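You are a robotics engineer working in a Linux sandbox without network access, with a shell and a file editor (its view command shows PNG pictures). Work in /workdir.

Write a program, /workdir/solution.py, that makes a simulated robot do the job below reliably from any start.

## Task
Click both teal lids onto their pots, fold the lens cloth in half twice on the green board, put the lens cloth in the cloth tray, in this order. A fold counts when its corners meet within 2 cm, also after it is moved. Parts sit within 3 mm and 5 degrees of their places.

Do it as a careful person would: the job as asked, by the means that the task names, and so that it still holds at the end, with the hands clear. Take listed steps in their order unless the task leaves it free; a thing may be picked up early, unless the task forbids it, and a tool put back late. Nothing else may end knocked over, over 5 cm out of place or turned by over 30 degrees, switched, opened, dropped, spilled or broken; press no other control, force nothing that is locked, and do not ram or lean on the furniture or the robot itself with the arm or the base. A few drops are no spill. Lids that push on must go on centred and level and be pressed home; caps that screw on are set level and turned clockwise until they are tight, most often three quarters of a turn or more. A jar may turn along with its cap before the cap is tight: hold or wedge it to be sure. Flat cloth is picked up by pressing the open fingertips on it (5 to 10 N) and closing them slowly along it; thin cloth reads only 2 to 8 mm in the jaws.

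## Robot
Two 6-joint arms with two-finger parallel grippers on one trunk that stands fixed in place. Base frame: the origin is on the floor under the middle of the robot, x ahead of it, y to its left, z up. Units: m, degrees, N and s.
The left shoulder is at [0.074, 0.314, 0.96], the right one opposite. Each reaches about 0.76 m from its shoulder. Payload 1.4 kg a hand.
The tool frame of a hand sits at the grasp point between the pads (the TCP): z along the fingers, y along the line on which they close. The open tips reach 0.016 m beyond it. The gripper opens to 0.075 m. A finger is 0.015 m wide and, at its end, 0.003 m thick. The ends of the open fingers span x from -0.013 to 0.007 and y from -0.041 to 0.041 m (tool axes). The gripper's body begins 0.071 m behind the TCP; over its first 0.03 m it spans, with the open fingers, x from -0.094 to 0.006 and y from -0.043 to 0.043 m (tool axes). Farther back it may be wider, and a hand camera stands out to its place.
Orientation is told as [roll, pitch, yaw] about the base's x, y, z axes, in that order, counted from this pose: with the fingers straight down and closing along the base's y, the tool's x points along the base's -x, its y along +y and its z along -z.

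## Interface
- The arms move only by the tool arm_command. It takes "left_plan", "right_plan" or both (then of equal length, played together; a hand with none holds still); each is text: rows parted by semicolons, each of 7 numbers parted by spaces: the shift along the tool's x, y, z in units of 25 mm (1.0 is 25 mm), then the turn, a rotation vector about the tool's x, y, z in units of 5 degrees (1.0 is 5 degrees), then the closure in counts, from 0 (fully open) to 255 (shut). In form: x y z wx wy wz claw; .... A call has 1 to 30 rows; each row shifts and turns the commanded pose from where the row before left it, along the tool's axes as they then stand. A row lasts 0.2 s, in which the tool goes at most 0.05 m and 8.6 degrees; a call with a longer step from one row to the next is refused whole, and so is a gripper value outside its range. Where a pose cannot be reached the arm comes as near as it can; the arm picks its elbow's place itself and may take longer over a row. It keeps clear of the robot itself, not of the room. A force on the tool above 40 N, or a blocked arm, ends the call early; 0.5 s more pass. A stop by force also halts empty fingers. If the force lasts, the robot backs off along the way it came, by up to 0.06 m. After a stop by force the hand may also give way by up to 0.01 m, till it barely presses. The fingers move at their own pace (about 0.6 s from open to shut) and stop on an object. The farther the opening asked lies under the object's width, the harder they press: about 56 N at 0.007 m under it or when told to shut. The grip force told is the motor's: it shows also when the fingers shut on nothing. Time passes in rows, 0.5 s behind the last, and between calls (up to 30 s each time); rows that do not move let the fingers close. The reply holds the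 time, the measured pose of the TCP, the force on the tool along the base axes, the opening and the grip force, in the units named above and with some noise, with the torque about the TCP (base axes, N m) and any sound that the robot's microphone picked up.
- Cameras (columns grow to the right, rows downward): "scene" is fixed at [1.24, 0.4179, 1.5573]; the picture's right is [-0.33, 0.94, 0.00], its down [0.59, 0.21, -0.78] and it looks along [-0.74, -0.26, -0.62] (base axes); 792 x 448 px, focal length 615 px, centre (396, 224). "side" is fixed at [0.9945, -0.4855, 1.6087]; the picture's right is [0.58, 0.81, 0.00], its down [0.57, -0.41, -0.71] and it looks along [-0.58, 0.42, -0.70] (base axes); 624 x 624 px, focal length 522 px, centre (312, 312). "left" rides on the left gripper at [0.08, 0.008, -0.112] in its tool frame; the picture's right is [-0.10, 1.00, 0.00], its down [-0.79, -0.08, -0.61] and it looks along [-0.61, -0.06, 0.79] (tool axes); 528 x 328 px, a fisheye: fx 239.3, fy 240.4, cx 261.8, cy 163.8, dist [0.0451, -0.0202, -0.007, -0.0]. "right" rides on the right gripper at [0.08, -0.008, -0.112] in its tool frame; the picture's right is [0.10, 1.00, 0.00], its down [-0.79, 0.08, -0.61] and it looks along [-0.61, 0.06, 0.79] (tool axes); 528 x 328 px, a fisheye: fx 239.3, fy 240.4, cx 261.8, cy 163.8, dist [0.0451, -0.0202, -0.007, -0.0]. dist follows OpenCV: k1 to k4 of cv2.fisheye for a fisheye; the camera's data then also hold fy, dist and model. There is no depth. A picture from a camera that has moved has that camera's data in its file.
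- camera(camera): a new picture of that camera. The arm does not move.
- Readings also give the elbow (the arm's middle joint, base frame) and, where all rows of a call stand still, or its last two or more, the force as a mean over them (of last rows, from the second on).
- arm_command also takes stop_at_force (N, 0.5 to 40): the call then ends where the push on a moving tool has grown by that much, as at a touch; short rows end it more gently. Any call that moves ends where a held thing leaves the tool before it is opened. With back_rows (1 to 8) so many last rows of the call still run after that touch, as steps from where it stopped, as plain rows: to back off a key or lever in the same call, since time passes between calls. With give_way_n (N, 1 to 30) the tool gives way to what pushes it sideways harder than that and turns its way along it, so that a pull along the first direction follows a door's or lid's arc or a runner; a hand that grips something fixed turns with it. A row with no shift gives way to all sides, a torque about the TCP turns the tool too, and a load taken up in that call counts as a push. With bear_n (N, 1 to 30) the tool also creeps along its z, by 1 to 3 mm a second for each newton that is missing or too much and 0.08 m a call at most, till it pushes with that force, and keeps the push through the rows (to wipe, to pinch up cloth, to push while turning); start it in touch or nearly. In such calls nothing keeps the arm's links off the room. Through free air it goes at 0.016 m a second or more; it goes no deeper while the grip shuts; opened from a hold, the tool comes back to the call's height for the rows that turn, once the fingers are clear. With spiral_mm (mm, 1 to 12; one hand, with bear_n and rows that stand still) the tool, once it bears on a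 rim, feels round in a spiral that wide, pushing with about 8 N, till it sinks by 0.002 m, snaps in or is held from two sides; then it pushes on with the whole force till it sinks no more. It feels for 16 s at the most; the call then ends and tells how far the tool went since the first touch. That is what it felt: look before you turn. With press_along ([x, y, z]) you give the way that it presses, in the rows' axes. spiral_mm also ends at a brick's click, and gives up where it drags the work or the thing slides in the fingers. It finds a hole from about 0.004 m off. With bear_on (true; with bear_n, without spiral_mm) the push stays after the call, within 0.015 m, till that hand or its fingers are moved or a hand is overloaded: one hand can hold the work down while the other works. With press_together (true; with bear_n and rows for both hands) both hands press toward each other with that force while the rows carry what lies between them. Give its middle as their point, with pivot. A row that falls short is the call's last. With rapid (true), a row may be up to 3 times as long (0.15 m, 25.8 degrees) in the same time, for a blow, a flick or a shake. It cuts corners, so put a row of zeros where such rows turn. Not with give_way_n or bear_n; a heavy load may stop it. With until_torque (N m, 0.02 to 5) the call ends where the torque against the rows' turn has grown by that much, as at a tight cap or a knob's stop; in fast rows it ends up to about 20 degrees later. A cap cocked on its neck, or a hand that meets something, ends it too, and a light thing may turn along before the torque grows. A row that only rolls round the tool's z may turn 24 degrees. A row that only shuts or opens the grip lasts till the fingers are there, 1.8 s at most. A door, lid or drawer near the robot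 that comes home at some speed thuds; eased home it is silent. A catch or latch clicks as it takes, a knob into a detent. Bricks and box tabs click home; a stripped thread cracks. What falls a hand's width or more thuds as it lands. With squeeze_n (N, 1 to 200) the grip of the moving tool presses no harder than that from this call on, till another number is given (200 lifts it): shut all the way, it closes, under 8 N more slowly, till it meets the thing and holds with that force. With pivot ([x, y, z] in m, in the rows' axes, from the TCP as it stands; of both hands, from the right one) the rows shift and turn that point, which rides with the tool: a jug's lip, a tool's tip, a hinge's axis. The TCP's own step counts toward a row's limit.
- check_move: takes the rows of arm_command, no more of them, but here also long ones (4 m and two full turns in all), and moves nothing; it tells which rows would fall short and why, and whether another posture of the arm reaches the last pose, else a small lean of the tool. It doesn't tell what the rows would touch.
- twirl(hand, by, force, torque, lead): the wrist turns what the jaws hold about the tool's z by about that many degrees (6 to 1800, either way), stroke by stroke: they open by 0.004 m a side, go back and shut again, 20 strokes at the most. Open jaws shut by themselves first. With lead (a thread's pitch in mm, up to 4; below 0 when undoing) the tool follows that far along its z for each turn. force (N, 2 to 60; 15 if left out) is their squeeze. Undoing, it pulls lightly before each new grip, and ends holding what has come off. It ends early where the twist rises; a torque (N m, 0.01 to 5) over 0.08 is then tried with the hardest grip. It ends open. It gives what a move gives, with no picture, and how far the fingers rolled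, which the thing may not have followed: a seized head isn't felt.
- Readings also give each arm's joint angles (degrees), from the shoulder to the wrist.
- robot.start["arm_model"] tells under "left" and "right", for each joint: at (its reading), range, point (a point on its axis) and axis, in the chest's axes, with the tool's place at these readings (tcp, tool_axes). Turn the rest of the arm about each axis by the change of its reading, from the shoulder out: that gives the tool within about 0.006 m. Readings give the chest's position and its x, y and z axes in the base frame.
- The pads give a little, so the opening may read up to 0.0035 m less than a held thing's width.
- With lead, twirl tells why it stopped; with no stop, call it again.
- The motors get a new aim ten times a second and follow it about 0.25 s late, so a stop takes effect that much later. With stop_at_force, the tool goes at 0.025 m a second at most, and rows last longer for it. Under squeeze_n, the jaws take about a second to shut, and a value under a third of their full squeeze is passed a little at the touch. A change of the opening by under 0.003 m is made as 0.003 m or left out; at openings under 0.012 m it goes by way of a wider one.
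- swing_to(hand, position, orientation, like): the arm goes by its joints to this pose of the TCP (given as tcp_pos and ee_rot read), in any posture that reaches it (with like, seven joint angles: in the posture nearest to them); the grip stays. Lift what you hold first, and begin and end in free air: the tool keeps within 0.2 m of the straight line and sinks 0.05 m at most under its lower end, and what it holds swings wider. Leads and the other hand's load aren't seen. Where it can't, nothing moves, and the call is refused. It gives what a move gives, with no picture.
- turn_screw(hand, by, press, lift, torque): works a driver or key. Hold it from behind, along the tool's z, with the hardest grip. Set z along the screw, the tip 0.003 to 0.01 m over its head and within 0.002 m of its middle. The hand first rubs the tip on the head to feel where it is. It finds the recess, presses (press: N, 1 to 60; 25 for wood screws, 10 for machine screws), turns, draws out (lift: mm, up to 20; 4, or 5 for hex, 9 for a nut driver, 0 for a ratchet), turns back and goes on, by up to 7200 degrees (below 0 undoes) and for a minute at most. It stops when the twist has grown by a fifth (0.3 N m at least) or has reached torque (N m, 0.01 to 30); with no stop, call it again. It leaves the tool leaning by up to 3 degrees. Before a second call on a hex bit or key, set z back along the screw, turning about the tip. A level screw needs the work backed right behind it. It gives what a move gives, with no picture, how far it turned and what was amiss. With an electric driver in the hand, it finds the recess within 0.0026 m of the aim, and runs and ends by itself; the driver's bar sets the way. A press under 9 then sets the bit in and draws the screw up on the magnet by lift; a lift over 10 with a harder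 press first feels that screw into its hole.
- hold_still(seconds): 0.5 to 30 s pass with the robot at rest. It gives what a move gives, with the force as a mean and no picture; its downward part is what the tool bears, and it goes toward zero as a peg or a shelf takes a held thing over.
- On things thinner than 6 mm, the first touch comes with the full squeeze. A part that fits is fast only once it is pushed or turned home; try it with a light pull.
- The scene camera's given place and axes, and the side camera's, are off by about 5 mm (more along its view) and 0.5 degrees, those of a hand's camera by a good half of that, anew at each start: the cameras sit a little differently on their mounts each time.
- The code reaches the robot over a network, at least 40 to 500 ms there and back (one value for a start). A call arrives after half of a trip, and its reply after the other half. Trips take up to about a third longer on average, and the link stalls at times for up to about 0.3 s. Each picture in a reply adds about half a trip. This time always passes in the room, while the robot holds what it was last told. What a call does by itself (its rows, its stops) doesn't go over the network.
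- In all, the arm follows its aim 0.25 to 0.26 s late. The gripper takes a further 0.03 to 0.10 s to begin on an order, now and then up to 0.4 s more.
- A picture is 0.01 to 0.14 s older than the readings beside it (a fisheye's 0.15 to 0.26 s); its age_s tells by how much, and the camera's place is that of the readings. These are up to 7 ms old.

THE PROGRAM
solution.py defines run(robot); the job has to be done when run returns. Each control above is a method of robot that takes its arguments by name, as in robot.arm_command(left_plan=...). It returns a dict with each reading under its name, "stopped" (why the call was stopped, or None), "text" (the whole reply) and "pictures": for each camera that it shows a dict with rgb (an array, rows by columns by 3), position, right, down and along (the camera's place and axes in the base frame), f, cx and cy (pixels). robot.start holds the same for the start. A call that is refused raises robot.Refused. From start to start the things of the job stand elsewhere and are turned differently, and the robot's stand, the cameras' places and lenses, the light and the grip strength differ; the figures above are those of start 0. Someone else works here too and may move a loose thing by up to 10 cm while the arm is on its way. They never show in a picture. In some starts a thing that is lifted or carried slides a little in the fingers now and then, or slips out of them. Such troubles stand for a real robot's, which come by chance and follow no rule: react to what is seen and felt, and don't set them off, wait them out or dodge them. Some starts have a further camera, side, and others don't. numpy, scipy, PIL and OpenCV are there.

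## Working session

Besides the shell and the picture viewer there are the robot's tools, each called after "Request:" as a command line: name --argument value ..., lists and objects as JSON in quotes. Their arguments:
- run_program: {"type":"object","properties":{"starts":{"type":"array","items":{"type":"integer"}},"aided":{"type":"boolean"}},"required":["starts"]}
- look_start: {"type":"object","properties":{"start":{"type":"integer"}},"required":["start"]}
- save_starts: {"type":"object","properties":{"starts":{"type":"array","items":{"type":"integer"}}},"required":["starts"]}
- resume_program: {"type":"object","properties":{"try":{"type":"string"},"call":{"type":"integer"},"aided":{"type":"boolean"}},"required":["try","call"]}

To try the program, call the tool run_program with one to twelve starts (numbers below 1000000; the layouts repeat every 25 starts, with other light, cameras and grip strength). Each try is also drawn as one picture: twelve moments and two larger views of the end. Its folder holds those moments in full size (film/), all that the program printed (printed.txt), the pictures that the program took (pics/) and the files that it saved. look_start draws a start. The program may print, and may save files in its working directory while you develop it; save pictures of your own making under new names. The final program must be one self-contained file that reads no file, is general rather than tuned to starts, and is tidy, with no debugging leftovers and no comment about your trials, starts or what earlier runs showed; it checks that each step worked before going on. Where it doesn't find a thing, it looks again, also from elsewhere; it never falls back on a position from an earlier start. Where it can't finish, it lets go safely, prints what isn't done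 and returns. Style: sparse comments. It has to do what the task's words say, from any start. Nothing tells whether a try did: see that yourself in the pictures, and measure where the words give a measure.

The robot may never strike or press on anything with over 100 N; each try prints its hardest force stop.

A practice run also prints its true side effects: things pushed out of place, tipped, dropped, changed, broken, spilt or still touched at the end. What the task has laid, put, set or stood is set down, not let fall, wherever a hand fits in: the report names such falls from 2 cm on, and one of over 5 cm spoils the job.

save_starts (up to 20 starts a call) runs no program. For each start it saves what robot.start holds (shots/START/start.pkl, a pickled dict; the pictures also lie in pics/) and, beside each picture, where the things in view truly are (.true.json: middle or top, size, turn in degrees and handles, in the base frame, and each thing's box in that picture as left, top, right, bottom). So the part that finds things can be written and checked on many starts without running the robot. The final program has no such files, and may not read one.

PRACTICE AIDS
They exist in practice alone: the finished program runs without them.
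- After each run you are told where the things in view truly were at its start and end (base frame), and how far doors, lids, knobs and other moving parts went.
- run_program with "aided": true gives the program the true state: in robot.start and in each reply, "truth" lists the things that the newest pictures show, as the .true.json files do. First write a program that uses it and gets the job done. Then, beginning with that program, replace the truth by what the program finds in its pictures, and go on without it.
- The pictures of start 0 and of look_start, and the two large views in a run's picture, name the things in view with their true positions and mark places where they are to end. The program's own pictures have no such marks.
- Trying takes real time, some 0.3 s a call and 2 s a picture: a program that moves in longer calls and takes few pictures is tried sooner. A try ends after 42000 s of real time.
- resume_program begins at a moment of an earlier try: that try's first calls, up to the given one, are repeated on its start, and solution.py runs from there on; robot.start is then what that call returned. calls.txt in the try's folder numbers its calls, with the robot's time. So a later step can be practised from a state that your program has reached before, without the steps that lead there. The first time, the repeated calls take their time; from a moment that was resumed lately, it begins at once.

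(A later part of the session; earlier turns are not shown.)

Request:
run_program --starts '[1001,2003,3004,4006,5007,6013,7014,8015,9018,10019,11022,12021]'

```text
start 1001: the program ran to its end; ended at 552 s after 355 calls; force stops 0; side effects: none; picture: runs/189_start1001/film.png
truly, at the start (base frame, m): lens pad holder middle [0.57, 0.207, 0.774], turned -174.0 degrees; teal lid middle [0.435, 0.271, 0.756], turned -92.0 degrees; teal lid middle [0.438, 0.196, 0.756], turned -101.0 degrees; lens cloth middle [0.444, -0.437, 0.768], its own corners [[0.548, -0.41, 0.761], [0.513, -0.496, 0.751], [0.434, -0.479, 0.784], [0.344, -0.369, 0.751]], 29% lying open; green board top [0.519, -0.055, 0.762], turned -92.0 degrees; cloth tray top [0.485, 0.452, 0.754], turned -93.0 degrees; green board middle [0.519, -0.055, 0.756], turned -92.0 degrees; cloth tray middle [0.485, 0.452, 0.76], turned -93.0 degrees
truly, at the end (base frame, m): lens pad holder middle [0.569, 0.207, 0.774], turned -174.0 degrees; teal lid middle [0.609, 0.212, 0.797], turned -66.0 degrees; teal lid middle [0.529, 0.203, 0.797], turned -96.0 degrees; lens cloth middle [0.493, 0.467, 0.758], its own corners [[0.557, 0.382, 0.759], [0.561, 0.387, 0.759], [0.557, 0.387, 0.755], [0.557, 0.385, 0.756]], 26% lying open; green board top [0.519, -0.055, 0.762], turned -92.0 degrees; cloth tray top [0.485, 0.452, 0.754], turned -93.0 degrees; cloth tray middle [0.485, 0.452, 0.76], turned -93.0 degrees; antistatic bag middle [0.38, -0.66, 0.761], turned -100.0 degrees; antistatic bag middle [0.55, -0.635, 0.77], turned -78.0 degrees; relay middle [0.649, -0.396, 0.765], turned -82.0 degrees; terminal block middle [0.657, -0.438, 0.76], turned -82.0 degrees
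Done: clicking both lids onto their pots.
Done: folding the cloth twice and laying it in its tray.

start 2003: the program ran to its end; ended at 578 s after 342 calls; force stops 0; side effects: none; picture: runs/189_start2003/film.png
truly, at the start (base frame, m): lens pad holder middle [0.497, 0.203, 0.774], turned -100.0 degrees; teal lid middle [0.386, 0.254, 0.756], turned -82.0 degrees; teal lid middle [0.368, 0.176, 0.756], turned -77.0 degrees; lens cloth middle [0.407, -0.404, 0.773], its own corners [[0.504, -0.349, 0.755], [0.487, -0.452, 0.751], [0.443, -0.432, 0.76], [0.308, -0.344, 0.751]], 25% lying open; green board top [0.461, -0.084, 0.762], turned -91.0 degrees; cloth tray top [0.391, 0.478, 0.754], turned -93.0 degrees; cloth tray middle [0.391, 0.478, 0.76], turned -93.0 degrees; green board middle [0.461, -0.084, 0.756], turned -91.0 degrees; memory chip middle [0.604, 0.594, 0.757], turned -90.0 degrees; microchip middle [0.604, 0.646, 0.757], turned -90.0 degrees
truly, at the end (base frame, m): lens pad holder middle [0.495, 0.204, 0.774], turned -100.0 degrees; teal lid middle [0.488, 0.165, 0.797], turned -106.0 degrees; teal lid middle [0.502, 0.244, 0.797], turned -63.0 degrees; lens cloth middle [0.409, 0.499, 0.757], its own corners [[0.48, 0.416, 0.759], [0.485, 0.432, 0.762], [0.479, 0.424, 0.755], [0.481, 0.421, 0.756]], 26% lying open; green board top [0.461, -0.084, 0.762], turned -91.0 degrees; cloth tray top [0.391, 0.478, 0.754], turned -93.0 degrees; cloth tray middle [0.391, 0.478, 0.76], turned -93.0 degrees; antistatic bag middle [0.33, -0.66, 0.761], turned -100.0 degrees; antistatic bag middle [0.5, -0.635, 0.77], turned -78.0 degrees; relay middle [0.599, -0.396, 0.765], turned -82.0 degrees; terminal block middle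 [0.607, -0.438, 0.76], turned -82.0 degrees; capacitor middle [0.614, -0.479, 0.77], turned -82.0 degrees; open parts tray middle [0.625, -0.435, 0.767], turned -82.0 degrees; relay middle [0.635, -0.391, 0.765], turned -82.0 degrees; green board middle [0.461, -0.084, 0.756], turned -91.0 degrees; terminal block middle [0.639, -0.433, 0.76], turned -82.0 degrees
Done: clicking both lids onto their pots.
Done: folding the cloth twice and laying it in its tray.

start 3004: the program ran to its end; ended at 550 s after 347 calls; force stops 0; side effects: none; picture: runs/189_start3004/film.png
truly, at the start (base frame, m): lens pad holder middle [0.509, 0.213, 0.774], turned 112.0 degrees; teal lid middle [0.382, 0.276, 0.756], turned -100.0 degrees; teal lid middle [0.393, 0.153, 0.756], turned -74.0 degrees; lens cloth middle [0.418, -0.41, 0.772], its own corners [[0.516, -0.394, 0.751], [0.463, -0.47, 0.752], [0.437, -0.455, 0.792], [0.312, -0.302, 0.751]], 30% lying open; green board top [0.468, -0.102, 0.762], turned -84.0 degrees; cloth tray top [0.385, 0.45, 0.754], turned -92.0 degrees; green board middle [0.468, -0.102, 0.756], turned -84.0 degrees; cloth tray middle [0.385, 0.45, 0.76], turned -92.0 degrees; relay middle [0.599, -0.396, 0.765], turned -82.0 degrees; memory chip middle [0.604, 0.594, 0.757], turned -90.0 degrees
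truly, at the end (base frame, m): lens pad holder middle [0.508, 0.213, 0.774], turned 112.0 degrees; teal lid middle [0.493, 0.25, 0.797], turned -103.0 degrees; teal lid middle [0.523, 0.176, 0.797], turned -66.0 degrees; lens cloth middle [0.395, 0.468, 0.757], its own corners [[0.473, 0.401, 0.758], [0.474, 0.409, 0.758], [0.467, 0.388, 0.755], [0.471, 0.388, 0.756]], 27% lying open; green board top [0.468, -0.102, 0.762], turned -84.0 degrees; cloth tray top [0.385, 0.45, 0.754], turned -92.0 degrees; cloth tray middle [0.385, 0.45, 0.76], turned -92.0 degrees; antistatic bag middle [0.33, -0.66, 0.761], turned -100.0 degrees; relay middle [0.599, -0.396, 0.765], turned -82.0 degrees; antistatic bag middle [0.5, -0.635, 0.77], turned -78.0 degrees; terminal block middle [0.607, -0.438, 0.76], turned -82.0 degrees; capacitor middle [0.614, -0.479, 0.77], turned -82.0 degrees; open parts tray middle [0.625, -0.435, 0.767], turned -82.0 degrees; relay middle [0.635, -0.391, 0.765], turned -82.0 degrees; green board middle [0.468, -0.102, 0.756], turned -84.0 degrees; terminal block middle [0.639, -0.433, 0.76], turned -82.0 degrees
Done: clicking both lids onto their pots.
Done: folding the cloth twice and laying it in its tray.

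start 4006: the program ran to its end; ended at 7918 s after 4237 calls; force stops 0; side effects: none; picture: runs/189_start4006/film.png
truly, at the start (base frame, m): lens pad holder middle [0.564, 0.164, 0.774], turned -130.0 degrees; teal lid middle [0.439, 0.204, 0.756], turned -101.0 degrees; teal lid middle [0.42, 0.111, 0.756], turned -92.0 degrees; lens cloth middle [0.485, -0.4, 0.779], its own corners [[0.571, -0.355, 0.751], [0.537, -0.451, 0.751], [0.508, -0.426, 0.8], [0.421, -0.329, 0.751]], 22% lying open; green board top [0.501, -0.119, 0.762], turned -89.0 degrees; cloth tray top [0.449, 0.39, 0.754], turned -85.0 degrees; cloth tray middle [0.449, 0.39, 0.76], turned -85.0 degrees; green board middle [0.501, -0.119, 0.756], turned -89.0 degrees
truly, at the end (base frame, m): lens pad holder middle [0.563, 0.165, 0.774], turned -130.0 degrees; teal lid middle [0.589, 0.195, 0.797], turned -99.0 degrees; teal lid middle [0.537, 0.134, 0.797], turned -68.0 degrees; lens cloth middle [0.402, -0.126, 0.776], its own corners [[0.403, 0.028, 0.763], [0.422, -0.088, 0.777], [0.488, -0.272, 0.763], [0.449, -0.06, 0.763]], 28% lying open; green board top [0.5, -0.119, 0.762], turned -89.0 degrees; cloth tray top [0.449, 0.39, 0.754], turned -85.0 degrees; cloth tray middle [0.449, 0.39, 0.76], turned -85.0 degrees; antistatic bag middle [0.38, -0.71, 0.761], turned -100.0 degrees; green board middle [0.5, -0.119, 0.756], turned -89.0 degrees; relay middle [0.649, -0.446, 0.765], turned -82.0 degrees
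Done: clicking both lids onto their pots.
Beginning the cloth anew: the cloth was drawn out of shape.
Beginning the cloth anew: no further corner is in reach.
Beginning the cloth anew: the corners do not meet.
Beginning the cloth anew: the corners do not meet.
Beginning the cloth anew: the cloth did not spread flat.
Beginning the cloth anew: the corners do not meet.
Beginning the cloth anew: no further corner is in reach.
Beginning the cloth anew: the first fold is off the middle.
Beginning the cloth anew: stopped in row 1 (right hand): the held thing left the tool; the commanded pose is now the measured one.
Beginning the cloth anew: no further corner is in reach.
Beginning the cloth anew: the corners do not meet.
Beginning the cloth anew: the folded cloth is not square.
Beginning the cloth anew: the corners do not meet.
Beginning the cloth anew: the first fold is uneven.
Beginning the cloth anew: the cloth did not spread flat.
Beginning the cloth anew: the first fold is off the middle.
Beginning the cloth anew: no further corner is in reach.
Beginning the cloth anew: no corner came out.
Beginning the cloth anew: no further corner is in reach.
Beginning the cloth anew: out of reach in row 1 (row 1: the arm would meet the other arm; short by 0.029 m and 4.0 degrees).
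Beginning the cloth anew: the first fold is uneven.
Beginning the cloth anew: the folded cloth is not square.
Beginning the cloth anew: the first fold is off the middle.
Beginning the cloth anew: the cloth was drawn out of shape.
Stopped because the cloth would not fold neatly. Not done: folding the cloth twice and laying it in its tray.

start 5007: the program ran to its end; ended at 6274 s after 3885 calls; force stops 0; side effects: none; picture: runs/189_start5007/film.png
truly, at the start (base frame, m): lens pad holder middle [0.591, 0.16, 0.774], turned -89.0 degrees; teal lid middle [0.484, 0.226, 0.756], turned -87.0 degrees; teal lid middle [0.505, 0.114, 0.756], turned -105.0 degrees; lens cloth middle [0.495, -0.408, 0.77], its own corners [[0.592, -0.36, 0.753], [0.571, -0.466, 0.751], [0.52, -0.526, 0.751], [0.403, -0.349, 0.751]], 31% lying open; green board top [0.566, -0.145, 0.762], turned -93.0 degrees; cloth tray top [0.532, 0.411, 0.754], turned -98.0 degrees; cloth tray middle [0.532, 0.411, 0.76], turned -98.0 degrees; green board middle [0.566, -0.145, 0.756], turned -93.0 degrees
truly, at the end (base frame, m): lens pad holder middle [0.59, 0.16, 0.774], turned -90.0 degrees; teal lid middle [0.59, 0.2, 0.797], turned -89.0 degrees; teal lid middle [0.59, 0.12, 0.797], turned -101.0 degrees; lens cloth middle [0.475, -0.203, 0.776], its own corners [[0.464, -0.111, 0.778], [0.447, -0.138, 0.773], [0.548, -0.229, 0.776], [0.509, -0.114, 0.79]], 22% lying open; green board top [0.564, -0.15, 0.762], turned -93.0 degrees; cloth tray top [0.532, 0.411, 0.754], turned -98.0 degrees; cloth tray middle [0.532, 0.411, 0.76], turned -98.0 degrees; antistatic bag middle [0.43, -0.71, 0.761], turned -100.0 degrees
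Done: clicking both lids onto their pots.
Beginning the cloth anew: the first fold is off the middle.
Beginning the cloth anew: the first fold is uneven.
Beginning the cloth anew: the first fold is uneven.
Beginning the cloth anew: the first fold is uneven.
Beginning the cloth anew: the cloth is out of reach.
Beginning the cloth anew: the cloth was drawn out of shape.
Beginning the cloth anew: the corners do not meet.
Beginning the cloth anew: the first fold is off the middle.
Beginning the cloth anew: the corners do not meet.
Beginning the cloth anew: the cloth did not spread flat.
Beginning the cloth anew: the fingers did not get under the cloth.
Beginning the cloth anew: no further corner is in reach.
Beginning the cloth anew: no further corner is in reach.
Beginning the cloth anew: the cloth did not spread flat.
Beginning the cloth anew: the cloth is out of reach.
Beginning the cloth anew: the first fold is off the middle.
Beginning the cloth anew: the cloth did not spread flat.
Beginning the cloth anew: the first fold is off the middle.
Beginning the cloth anew: the folded cloth is not square.
Beginning the cloth anew: the first fold is off the middle.
Beginning the cloth anew: the first fold is off the middle.
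Beginning the cloth anew: no further corner is in reach.
Beginning the cloth anew: the first fold is off the middle.
Beginning the cloth anew: no further corner is in reach.
Stopped because the cloth would not fold neatly. Not done: folding the cloth twice and laying it in its tray.

start 6013: the program ran to its end; ended at 590 s after 359 calls; force stops 0; side effects: none; picture: runs/189_start6013/film.png
truly, at the start (base frame, m): lens pad holder middle [0.567, 0.143, 0.774], turned -164.0 degrees; teal lid middle [0.437, 0.227, 0.756], turned -71.0 degrees; teal lid middle [0.419, 0.128, 0.756], turned -97.0 degrees; lens cloth middle [0.481, -0.441, 0.768], its own corners [[0.567, -0.403, 0.752], [0.531, -0.49, 0.751], [0.526, -0.483, 0.77], [0.37, -0.373, 0.751]], 27% lying open; green board top [0.518, -0.159, 0.762], turned -94.0 degrees; cloth tray top [0.495, 0.399, 0.754], turned -86.0 degrees; green board middle [0.518, -0.159, 0.756], turned -94.0 degrees; cloth tray middle [0.495, 0.399, 0.76], turned -86.0 degrees
truly, at the end (base frame, m): lens pad holder middle [0.567, 0.143, 0.774], turned -164.0 degrees; teal lid middle [0.605, 0.154, 0.797], turned -76.0 degrees; teal lid middle [0.529, 0.132, 0.797], turned -91.0 degrees; lens cloth middle [0.497, 0.419, 0.758], its own corners [[0.569, 0.34, 0.755], [0.573, 0.347, 0.759], [0.536, 0.341, 0.755], [0.567, 0.341, 0.755]], 26% lying open; green board top [0.518, -0.159, 0.762], turned -94.0 degrees; cloth tray top [0.495, 0.399, 0.754], turned -86.0 degrees; cloth tray middle [0.495, 0.399, 0.76], turned -86.0 degrees; antistatic bag middle [0.38, -0.71, 0.761], turned -100.0 degrees; green board middle [0.518, -0.159, 0.756], turned -94.0 degrees; relay middle [0.649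, -0.446, 0.765], turned -82.0 degrees
truly, parts that move: chip programmer write button slides from 0 (shut) to 2 (open) mm: -0 at the start, -0 to -0 on the way, -0 at the end
Done: clicking both lids onto their pots.
Done: folding the cloth twice and laying it in its tray.

start 7014: the program ran to its end; ended at 4662 s after 2425 calls; force stops 0; side effects: none; picture: runs/189_start7014/film.png
truly, at the start (base frame, m): lens pad holder middle [0.504, 0.243, 0.774], turned -92.0 degrees; teal lid middle [0.428, 0.288, 0.756], turned -83.0 degrees; teal lid middle [0.39, 0.184, 0.756], turned -72.0 degrees; lens cloth middle [0.413, -0.36, 0.775], its own corners [[0.491, -0.296, 0.751], [0.473, -0.401, 0.751], [0.45, -0.374, 0.796], [0.296, -0.306, 0.751]], 27% lying open; green board top [0.469, -0.078, 0.762], turned -86.0 degrees; cloth tray top [0.445, 0.468, 0.754], turned -93.0 degrees; cloth tray middle [0.445, 0.468, 0.76], turned -93.0 degrees; green board middle [0.469, -0.078, 0.756], turned -86.0 degrees
truly, at the end (base frame, m): lens pad holder middle [0.502, 0.243, 0.774], turned -91.0 degrees; teal lid middle [0.503, 0.283, 0.797], turned -83.0 degrees; teal lid middle [0.501, 0.203, 0.797], turned -64.0 degrees; lens cloth middle [0.454, 0.487, 0.759], its own corners [[0.516, 0.405, 0.755], [0.518, 0.409, 0.766], [0.518, 0.407, 0.765], [0.518, 0.404, 0.755]], 26% lying open; green board top [0.468, -0.078, 0.762], turned -86.0 degrees; cloth tray top [0.445, 0.468, 0.754], turned -93.0 degrees; cloth tray middle [0.445, 0.468, 0.76], turned -93.0 degrees; antistatic bag middle [0.33, -0.66, 0.761], turned -100.0 degrees; relay middle [0.599, -0.396, 0.765], turned -82.0 degrees; antistatic bag middle [0.5,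 -0.635, 0.77], turned -78.0 degrees; terminal block middle [0.607, -0.438, 0.76], turned -82.0 degrees; capacitor middle [0.614, -0.479, 0.77], turned -82.0 degrees; open parts tray middle [0.625, -0.435, 0.767], turned -82.0 degrees; relay middle [0.635, -0.391, 0.765], turned -82.0 degrees; terminal block middle [0.639, -0.433, 0.76], turned -82.0 degrees; green board middle [0.468, -0.078, 0.756], turned -86.0 degrees
Done: clicking both lids onto their pots.
Beginning the cloth anew: the corners do not meet.
Beginning the cloth anew: the first fold is off the middle.
Beginning the cloth anew: no further corner is in reach.
Beginning the cloth anew: no further corner is in reach.
Beginning the cloth anew: no further corner is in reach.
Beginning the cloth anew: no further corner is in reach.
Beginning the cloth anew: no further corner is in reach.
Beginning the cloth anew: the cloth did not spread flat.
Beginning the cloth anew: no further corner is in reach.
Beginning the cloth anew: stopped in row 19 (left hand): the held thing left the tool; the commanded pose is now the measured one.
Beginning the cloth anew: no further corner is in reach.
Beginning the cloth anew: the cloth did not spread flat.
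Beginning the cloth anew: no corner came out.
Beginning the cloth anew: no further corner is in reach.
Beginning the cloth anew: no further corner is in reach.
Beginning the cloth anew: no corner came out.
Beginning the cloth anew: the corners do not meet.
Beginning the cloth anew: the cloth did not spread flat.
Beginning the cloth anew: the cloth did not spread flat.
Done: folding the cloth twice and laying it in its tray.

start 8015: the program ran to its end; ended at 726 s after 406 calls; force stops 0; side effects: none; picture: runs/189_start8015/film.png
truly, at the start (base frame, m): lens pad holder middle [0.625, 0.175, 0.774], turned -124.0 degrees; teal lid middle [0.493, 0.21, 0.756], turned -78.0 degrees; teal lid middle [0.496, 0.124, 0.756], turned -116.0 degrees; lens cloth middle [0.484, -0.417, 0.768], its own corners [[0.585, -0.372, 0.754], [0.545, -0.48, 0.751], [0.49, -0.46, 0.78], [0.359, -0.347, 0.751]], 31% lying open; green board top [0.561, -0.125, 0.762], turned -90.0 degrees; cloth tray top [0.52, 0.414, 0.754], turned -92.0 degrees; cloth tray middle [0.52, 0.414, 0.76], turned -92.0 degrees; green board middle [0.561, -0.125, 0.756], turned -90.0 degrees
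truly, at the end (base frame, m): lens pad holder middle [0.622, 0.176, 0.774], turned -123.0 degrees; teal lid middle [0.644, 0.21, 0.797], turned -78.0 degrees; teal lid middle [0.599, 0.143, 0.797], turned -112.0 degrees; lens cloth middle [0.529, 0.436, 0.757], its own corners [[0.6, 0.355, 0.756], [0.601, 0.36, 0.757], [0.596, 0.36, 0.755], [0.594, 0.359, 0.755]], 26% lying open; green board top [0.561, -0.126, 0.762], turned -90.0 degrees; cloth tray top [0.52, 0.414, 0.754], turned -92.0 degrees; cloth tray middle [0.52, 0.414, 0.76], turned -92.0 degrees; antistatic bag middle [0.43, -0.71, 0.761], turned -100.0 degrees
truly, parts that move: chip programmer write button slides from 0 (shut) to 2 (open) mm: -0 at the start, -0 to -0 on the way, -0 at the end
Done: clicking both lids onto their pots.
Done: folding the cloth twice and laying it in its tray.

start 9018: the program ran to its end; ended at 609 s after 379 calls; force stops 0; side effects: none; picture: runs/189_start9018/film.png
truly, at the start (base frame, m): lens pad holder middle [0.531, 0.255, 0.774], turned -88.0 degrees; teal lid middle [0.419, 0.338, 0.756], turned -89.0 degrees; teal lid middle [0.438, 0.244, 0.756], turned -96.0 degrees; lens cloth middle [0.494, -0.306, 0.77], its own corners [[0.599, -0.254, 0.761], [0.561, -0.356, 0.753], [0.506, -0.339, 0.78], [0.42, -0.227, 0.751]], 26% lying open; green board top [0.501, -0.021, 0.762], turned -93.0 degrees; cloth tray top [0.492, 0.512, 0.754], turned -87.0 degrees; cloth tray middle [0.492, 0.512, 0.76], turned -87.0 degrees; green board middle [0.501, -0.021, 0.756], turned -93.0 degrees
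truly, at the end (base frame, m): lens pad holder middle [0.53, 0.255, 0.774], turned -88.0 degrees; teal lid middle [0.529, 0.295, 0.797], turned -97.0 degrees; teal lid middle [0.531, 0.215, 0.797], turned -99.0 degrees; lens cloth middle [0.497, 0.544, 0.758], its own corners [[0.568, 0.471, 0.757], [0.572, 0.475, 0.757], [0.57, 0.474, 0.755], [0.573, 0.472, 0.756]], 26% lying open; green board top [0.501, -0.021, 0.762], turned -93.0 degrees; cloth tray top [0.492, 0.512, 0.754], turned -87.0 degrees; antistatic bag middle [0.38, -0.61, 0.761], turned -100.0 degrees; cloth tray middle [0.492, 0.512, 0.76], turned -87.0 degrees; antistatic bag middle [0.55, -0.585, 0.77], turned -78.0 degrees; grey instrument box middle [0.215, -0.775, 0.845], turned -86.0 degrees; relay middle [0.649, -0.346, 0.765], turned -82.0 degrees; terminal block middle [0.657, -0.388, 0.76], turned -82.0 degrees; stubby power driver middle [0.493, -0.725, 0.772], turned -28.0 degrees; capacitor middle [0.664, -0.429, 0.77], turned -82.0 degrees
Done: clicking both lids onto their pots.
Done: folding the cloth twice and laying it in its tray.

start 10019: the program ran to its end; ended at 1780 s after 1000 calls; force stops 0; side effects: none; picture: runs/189_start10019/film.png
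truly, at the start (base frame, m): lens pad holder middle [0.496, 0.174, 0.774], turned -95.0 degrees; teal lid middle [0.415, 0.212, 0.756], turned -89.0 degrees; teal lid middle [0.392, 0.139, 0.756], turned -104.0 degrees; lens cloth middle [0.41, -0.452, 0.769], its own corners [[0.499, -0.392, 0.759], [0.487, -0.495, 0.751], [0.446, -0.485, 0.782], [0.296, -0.39, 0.751]], 29% lying open; green board top [0.461, -0.132, 0.762], turned -94.0 degrees; cloth tray top [0.413, 0.402, 0.754], turned -80.0 degrees; green board middle [0.461, -0.132, 0.756], turned -94.0 degrees; cloth tray middle [0.413, 0.402, 0.76], turned -80.0 degrees; memory chip middle [0.604, 0.544, 0.757], turned -90.0 degrees; microchip middle [0.604, 0.596, 0.757], turned -90.0 degrees; chip tray middle [0.62, 0.57, 0.753], turned -90.0 degrees
truly, at the end (base frame, m): lens pad holder middle [0.495, 0.175, 0.774], turned -95.0 degrees; teal lid middle [0.499, 0.215, 0.797], turned -87.0 degrees; teal lid middle [0.492, 0.135, 0.797], turned -69.0 degrees; lens cloth middle [0.416, 0.403, 0.758], its own corners [[0.498, 0.34, 0.762], [0.476, 0.348, 0.756], [0.489, 0.336, 0.755], [0.495, 0.338, 0.755]], 26% lying open; green board top [0.461, -0.132, 0.762], turned -94.0 degrees; cloth tray top [0.413, 0.402, 0.754], turned -80.0 degrees; cloth tray middle [0.413, 0.402, 0.76], turned -80.0 degrees; antistatic bag middle [0.33, -0.71, 0.761], turned -100.0 degrees; relay middle [0.599, -0.446, 0.765], turned -82.0 degrees; green board middle [0.461, -0.132, 0.756], turned -94.0 degrees; antistatic bag middle [0.5, -0.685, 0.77], turned -78.0 degrees; capacitor middle [0.614, -0.529, 0.77], turned -82.0 degrees; relay middle [0.635, -0.441, 0.765], turned -82.0 degrees; open parts tray middle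 [0.625, -0.485, 0.767], turned -82.0 degrees; memory chip middle [0.604, 0.544, 0.757], turned -90.0 degrees
Done: clicking both lids onto their pots.
Beginning the cloth anew: the cloth did not spread flat.
Beginning the cloth anew: no further corner is in reach.
Beginning the cloth anew: the corners do not meet.
Done: folding the cloth twice and laying it in its tray.

start 11022: the program ran to its end; ended at 600 s after 337 calls; force stops 0; side effects: none; picture: runs/189_start11022/film.png
truly, at the start (base frame, m): lens pad holder middle [0.568, 0.178, 0.774], turned 111.0 degrees; teal lid middle [0.454, 0.222, 0.756], turned -84.0 degrees; teal lid middle [0.419, 0.134, 0.756], turned -104.0 degrees; lens cloth middle [0.471, -0.47, 0.767], its own corners [[0.572, -0.431, 0.763], [0.558, -0.523, 0.751], [0.478, -0.501, 0.797], [0.393, -0.409, 0.751]], 27% lying open; green board top [0.494, -0.142, 0.762], turned -89.0 degrees; cloth tray top [0.468, 0.408, 0.754], turned -86.0 degrees; green board middle [0.494, -0.142, 0.756], turned -89.0 degrees; cloth tray middle [0.468, 0.408, 0.76], turned -86.0 degrees
truly, at the end (base frame, m): lens pad holder middle [0.568, 0.178, 0.774], turned 111.0 degrees; teal lid middle [0.583, 0.141, 0.797], turned -91.0 degrees; teal lid middle [0.554, 0.215, 0.797], turned -89.0 degrees; lens cloth middle [0.473, 0.437, 0.757], its own corners [[0.554, 0.367, 0.758], [0.554, 0.37, 0.758], [0.55, 0.368, 0.755], [0.551, 0.368, 0.755]], 26% lying open; green board top [0.494, -0.143, 0.762], turned -89.0 degrees; cloth tray top [0.468, 0.408, 0.754], turned -86.0 degrees; cloth tray middle [0.468, 0.408, 0.76], turned -86.0 degrees; antistatic bag middle [0.38, -0.71, 0.761], turned -100.0 degrees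; green board middle [0.494, -0.143, 0.756], turned -89.0 degrees; relay middle [0.649, -0.446, 0.765], turned -82.0 degrees
Done: clicking both lids onto their pots.
Done: folding the cloth twice and laying it in its tray.

start 12021: the program ran to its end; ended at 5184 s after 2731 calls; force stops 0; side effects: none; picture: runs/189_start12021/film.png
truly, at the start (base frame, m): lens pad holder middle [0.592, 0.104, 0.774], turned -84.0 degrees; teal lid middle [0.48, 0.151, 0.756], turned -83.0 degrees; teal lid middle [0.494, 0.071, 0.756], turned -98.0 degrees; lens cloth middle [0.509, -0.508, 0.771], its own corners [[0.616, -0.493, 0.759], [0.571, -0.564, 0.751], [0.506, -0.561, 0.781], [0.426, -0.425, 0.751]], 29% lying open; green board top [0.546, -0.179, 0.762], turned -93.0 degrees; cloth tray top [0.546, 0.337, 0.754], turned -92.0 degrees; green board middle [0.546, -0.179, 0.756], turned -93.0 degrees; cloth tray middle [0.546, 0.337, 0.76], turned -92.0 degrees
truly, at the end (base frame, m): lens pad holder middle [0.591, 0.106, 0.774], turned -84.0 degrees; teal lid middle [0.587, 0.146, 0.797], turned -81.0 degrees; teal lid middle [0.595, 0.066, 0.797], turned -94.0 degrees; lens cloth middle [0.563, 0.35, 0.758], its own corners [[0.625, 0.266, 0.755], [0.627, 0.271, 0.761], [0.625, 0.274, 0.755], [0.625, 0.267, 0.755]], 26% lying open; green board top [0.546, -0.179, 0.762], turned -93.0 degrees; cloth tray top [0.546, 0.337, 0.754], turned -92.0 degrees; cloth tray middle [0.546, 0.337, 0.76], turned -92.0 degrees; green board middle [0.546, -0.179, 0.756], turned -93.0 degrees
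truly, parts that move: chip programmer write button slides from 0 (shut) to 2 (open) mm: -0 at the start, -0 to -0 on the way, -0 at the end
Done: clicking both lids onto their pots.
Beginning the cloth anew: the first fold is off the middle.
Beginning the cloth anew: out of reach in row 18 (row 18: the arm would meet the other arm; short by 0.02 m and 5.0 degrees).
Beginning the cloth anew: no further corner is in reach.
Beginning the cloth anew: the corners do not meet.
Beginning the cloth anew: the cloth did not spread flat.
Beginning the cloth anew: no corner came out.
Beginning the cloth anew: no corner came out.
Beginning the cloth anew: no corner came out.
Beginning the cloth anew: no corner came out.
Beginning the cloth anew: stopped in row 1 (left hand): the held thing left the tool; the commanded pose is now the measured one.
Beginning the cloth anew: the cloth did not spread flat.
Beginning the cloth anew: no further corner is in reach.
Beginning the cloth anew: the cloth did not spread flat.
Beginning the cloth anew: the corners do not meet.
Beginning the cloth anew: the cloth is not where it was.
Beginning the cloth anew: the cloth would not be pinched up.
Beginning the cloth anew: the first fold is off the middle.
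Beginning the cloth anew: the corners do not meet.
Done: folding the cloth twice and laying it in its tray.
```

```bash
cp /workdir/solution.py /workdir/dev/final_189.py; ls /workdir/runs/189_start1001 /workdir/runs/189_start1001/pics | head -20
```

```text
/workdir/runs/189_start1001:
calls.txt
film
film.png
pics
printed.txt
solution.py

/workdir/runs/189_start1001/pics:
000_left.json
000_left.png
000_right.json
000_right.png
000_scene.json
000_scene.png
000_side.json
000_side.png
003_scene.json
003_scene.png
007_right.json
```

```bash
cd /workdir; cmp solution.py dev/final_189.py && echo same; wc -l solution.py; ls | head -30; ls -d runs/* 2>/dev/null | tail -14
```

```text
same
1812 solution.py
__pycache__
dev
pics
runs
shots
solution.py
start0
runs/188_start8
runs/188_start9
runs/189_start1001
runs/189_start10019
runs/189_start11022
runs/189_start12021
runs/189_start2003
runs/189_start3004
runs/189_start4006
runs/189_start5007
runs/189_start6013
runs/189_start7014
runs/189_start8015
runs/189_start9018
```

```bash
cd /workdir; for s in 4006 5007 7014 12021 10019; do echo "== $s"; cat runs/189_start$s/printed.txt | cut -c1-140; done; wc -l dev/src/*.py; nproc
```

```text
== 4006
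Done: clicking both lids onto their pots.
Beginning the cloth anew: the cloth was drawn out of shape.
Beginning the cloth anew: no further corner is in reach.
Beginning the cloth anew: the corners do not meet.
Beginning the cloth anew: the corners do not meet.
Beginning the cloth anew: the cloth did not spread flat.
Beginning the cloth anew: the corners do not meet.
Beginning the cloth anew: no further corner is in reach.
Beginning the cloth anew: the first fold is off the middle.
Beginning the cloth anew: stopped in row 1 (right hand): the held thing left the tool; the commanded pose is now the measured one.
Beginning the cloth anew: no further corner is in reach.
Beginning the cloth anew: the corners do not meet.
Beginning the cloth anew: the folded cloth is not square.
Beginning the cloth anew: the corners do not meet.
Beginning the cloth anew: the first fold is uneven.
Beginning the cloth anew: the cloth did not spread flat.
Beginning the cloth anew: the first fold is off the middle.
Beginning the cloth anew: no further corner is in reach.
Beginning the cloth anew: no corner came out.
Beginning the cloth anew: no further corner is in reach.
Beginning the cloth anew: out of reach in row 1 (row 1: the arm would meet the other arm; short by 0.029 m and 4.0 degrees).
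Beginning the cloth anew: the first fold is uneven.
Beginning the cloth anew: the folded cloth is not square.
Beginning the cloth anew: the first fold is off the middle.
Beginning the cloth anew: the cloth was drawn out of shape.
Stopped because the cloth would not fold neatly. Not done: folding the cloth twice and laying it in its tray.
== 5007
Done: clicking both lids onto their pots.
Beginning the cloth anew: the first fold is off the middle.
Beginning the cloth anew: the first fold is uneven.
Beginning the cloth anew: the first fold is uneven.
Beginning the cloth anew: the first fold is uneven.
Beginning the cloth anew: the cloth is out of reach.
Beginning the cloth anew: the cloth was drawn out of shape.
Beginning the cloth anew: the corners do not meet.
Beginning the cloth anew: the first fold is off the middle.
Beginning the cloth anew: the corners do not meet.
Beginning the cloth anew: the cloth did not spread flat.
Beginning the cloth anew: the fingers did not get under the cloth.
Beginning the cloth anew: no further corner is in reach.
Beginning the cloth anew: no further corner is in reach.
Beginning the cloth anew: the cloth did not spread flat.
Beginning the cloth anew: the cloth is out of reach.
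Beginning the cloth anew: the first fold is off the middle.
Beginning the cloth anew: the cloth did not spread flat.
Beginning the cloth anew: the first fold is off the middle.
Beginning the cloth anew: the folded cloth is not square.
Beginning the cloth anew: the first fold is off the middle.
Beginning the cloth anew: the first fold is off the middle.
Beginning the cloth anew: no further corner is in reach.
Beginning the cloth anew: the first fold is off the middle.
Beginning the cloth anew: no further corner is in reach.
Stopped because the cloth would not fold neatly. Not done: folding the cloth twice and laying it in its tray.
== 7014
Done: clicking both lids onto their pots.
Beginning the cloth anew: the corners do not meet.
Beginning the cloth anew: the first fold is off the middle.
Beginning the cloth anew: no further corner is in reach.
Beginning the cloth anew: no further corner is in reach.
Beginning the cloth anew: no further corner is in reach.
Beginning the cloth anew: no further corner is in reach.
Beginning the cloth anew: no further corner is in reach.
Beginning the cloth anew: the cloth did not spread flat.
Beginning the cloth anew: no further corner is in reach.
Beginning the cloth anew: stopped in row 19 (left hand): the held thing left the tool; the commanded pose is now the measured one.
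Beginning the cloth anew: no further corner is in reach.
Beginning the cloth anew: the cloth did not spread flat.
Beginning the cloth anew: no corner came out.
Beginning the cloth anew: no further corner is in reach.
Beginning the cloth anew: no further corner is in reach.
Beginning the cloth anew: no corner came out.
Beginning the cloth anew: the corners do not meet.
Beginning the cloth anew: the cloth did not spread flat.
Beginning the cloth anew: the cloth did not spread flat.
Done: folding the cloth twice and laying it in its tray.
== 12021
Done: clicking both lids onto their pots.
Beginning the cloth anew: the first fold is off the middle.
Beginning the cloth anew: out of reach in row 18 (row 18: the arm would meet the other arm; short by 0.02 m and 5.0 degrees).
Beginning the cloth anew: no further corner is in reach.
Beginning the cloth anew: the corners do not meet.
Beginning the cloth anew: the cloth did not spread flat.
Beginning the cloth anew: no corner came out.
Beginning the cloth anew: no corner came out.
Beginning the cloth anew: no corner came out.
Beginning the cloth anew: no corner came out.
Beginning the cloth anew: stopped in row 1 (left hand): the held thing left the tool; the commanded pose is now the measured one.
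Beginning the cloth anew: the cloth did not spread flat.
Beginning the cloth anew: no further corner is in reach.
Beginning the cloth anew: the cloth did not spread flat.
Beginning the cloth anew: the corners do not meet.
Beginning the cloth anew: the cloth is not where it was.
Beginning the cloth anew: the cloth would not be pinched up.
Beginning the cloth anew: the first fold is off the middle.
Beginning the cloth anew: the corners do not meet.
Done: folding the cloth twice and laying it in its tray.
== 10019
Done: clicking both lids onto their pots.
Beginning the cloth anew: the cloth did not spread flat.
Beginning the cloth anew: no further corner is in reach.
Beginning the cloth anew: the corners do not meet.
Done: folding the cloth twice and laying it in its tray.
   329 dev/src/a_geo.py
   292 dev/src/b_robot.py
    81 dev/src/base0.py
   378 dev/src/c_lids.py
   346 dev/src/c_old3.py
   364 dev/src/c_old4.py
    28 dev/src/cam0.py
    95 dev/src/d_old2.py
   121 dev/src/d_old4.py
   146 dev/src/d_old5.py
   147 dev/src/d_see.py
   116 dev/src/dbg.py
    60 dev/src/dbg_old2.py
    10 dev/src/e_a.py
     7 dev/src/e_b.py
    10 dev/src/e_c.py
    17 dev/src/e_cal.py
     9 dev/src/e_cal2.py
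    15 dev/src/e_d.py
     5 dev/src/e_d2.py
     5 dev/src/e_l.py
    19 dev/src/e_l2.py
     3 dev/src/e_p.py
   104 dev/src/e_p0.py
   171 dev/src/e_q.py
   220 dev/src/e_q_old.py
     7 dev/src/e_s.py
     8 dev/src/e_t.py
   670 dev/src/f_cloth.py
   604 dev/src/f_new_rot.py
   181 dev/src/f_old.py
   481 dev/src/f_old10.py
   514 dev/src/f_old11.py
   515 dev/src/f_old12.py
   577 dev/src/f_old13.py
   547 dev/src/f_old14.py
   617 dev/src/f_old15.py
   664 dev/src/f_old16.py
   230 dev/src/f_old2.py
   401 dev/src/f_old3.py
   451 dev/src/f_old4.py
   441 dev/src/f_old5.py
   446 dev/src/f_old6.py
   473 dev/src/f_old7.py
   442 dev/src/f_old8.py
   447 dev/src/f_old9.py
   125 dev/src/g_j.py
    19 dev/src/g_k.py
    27 dev/src/g_m.py
    23 dev/src/g_p.py
   388 dev/src/g_s.py
    17 dev/src/g_t1.py
    44 dev/src/g_u.py
    21 dev/src/g_var.py
    33 dev/src/h_run.py
    47 dev/src/x_util.py
 12558 total
2
```

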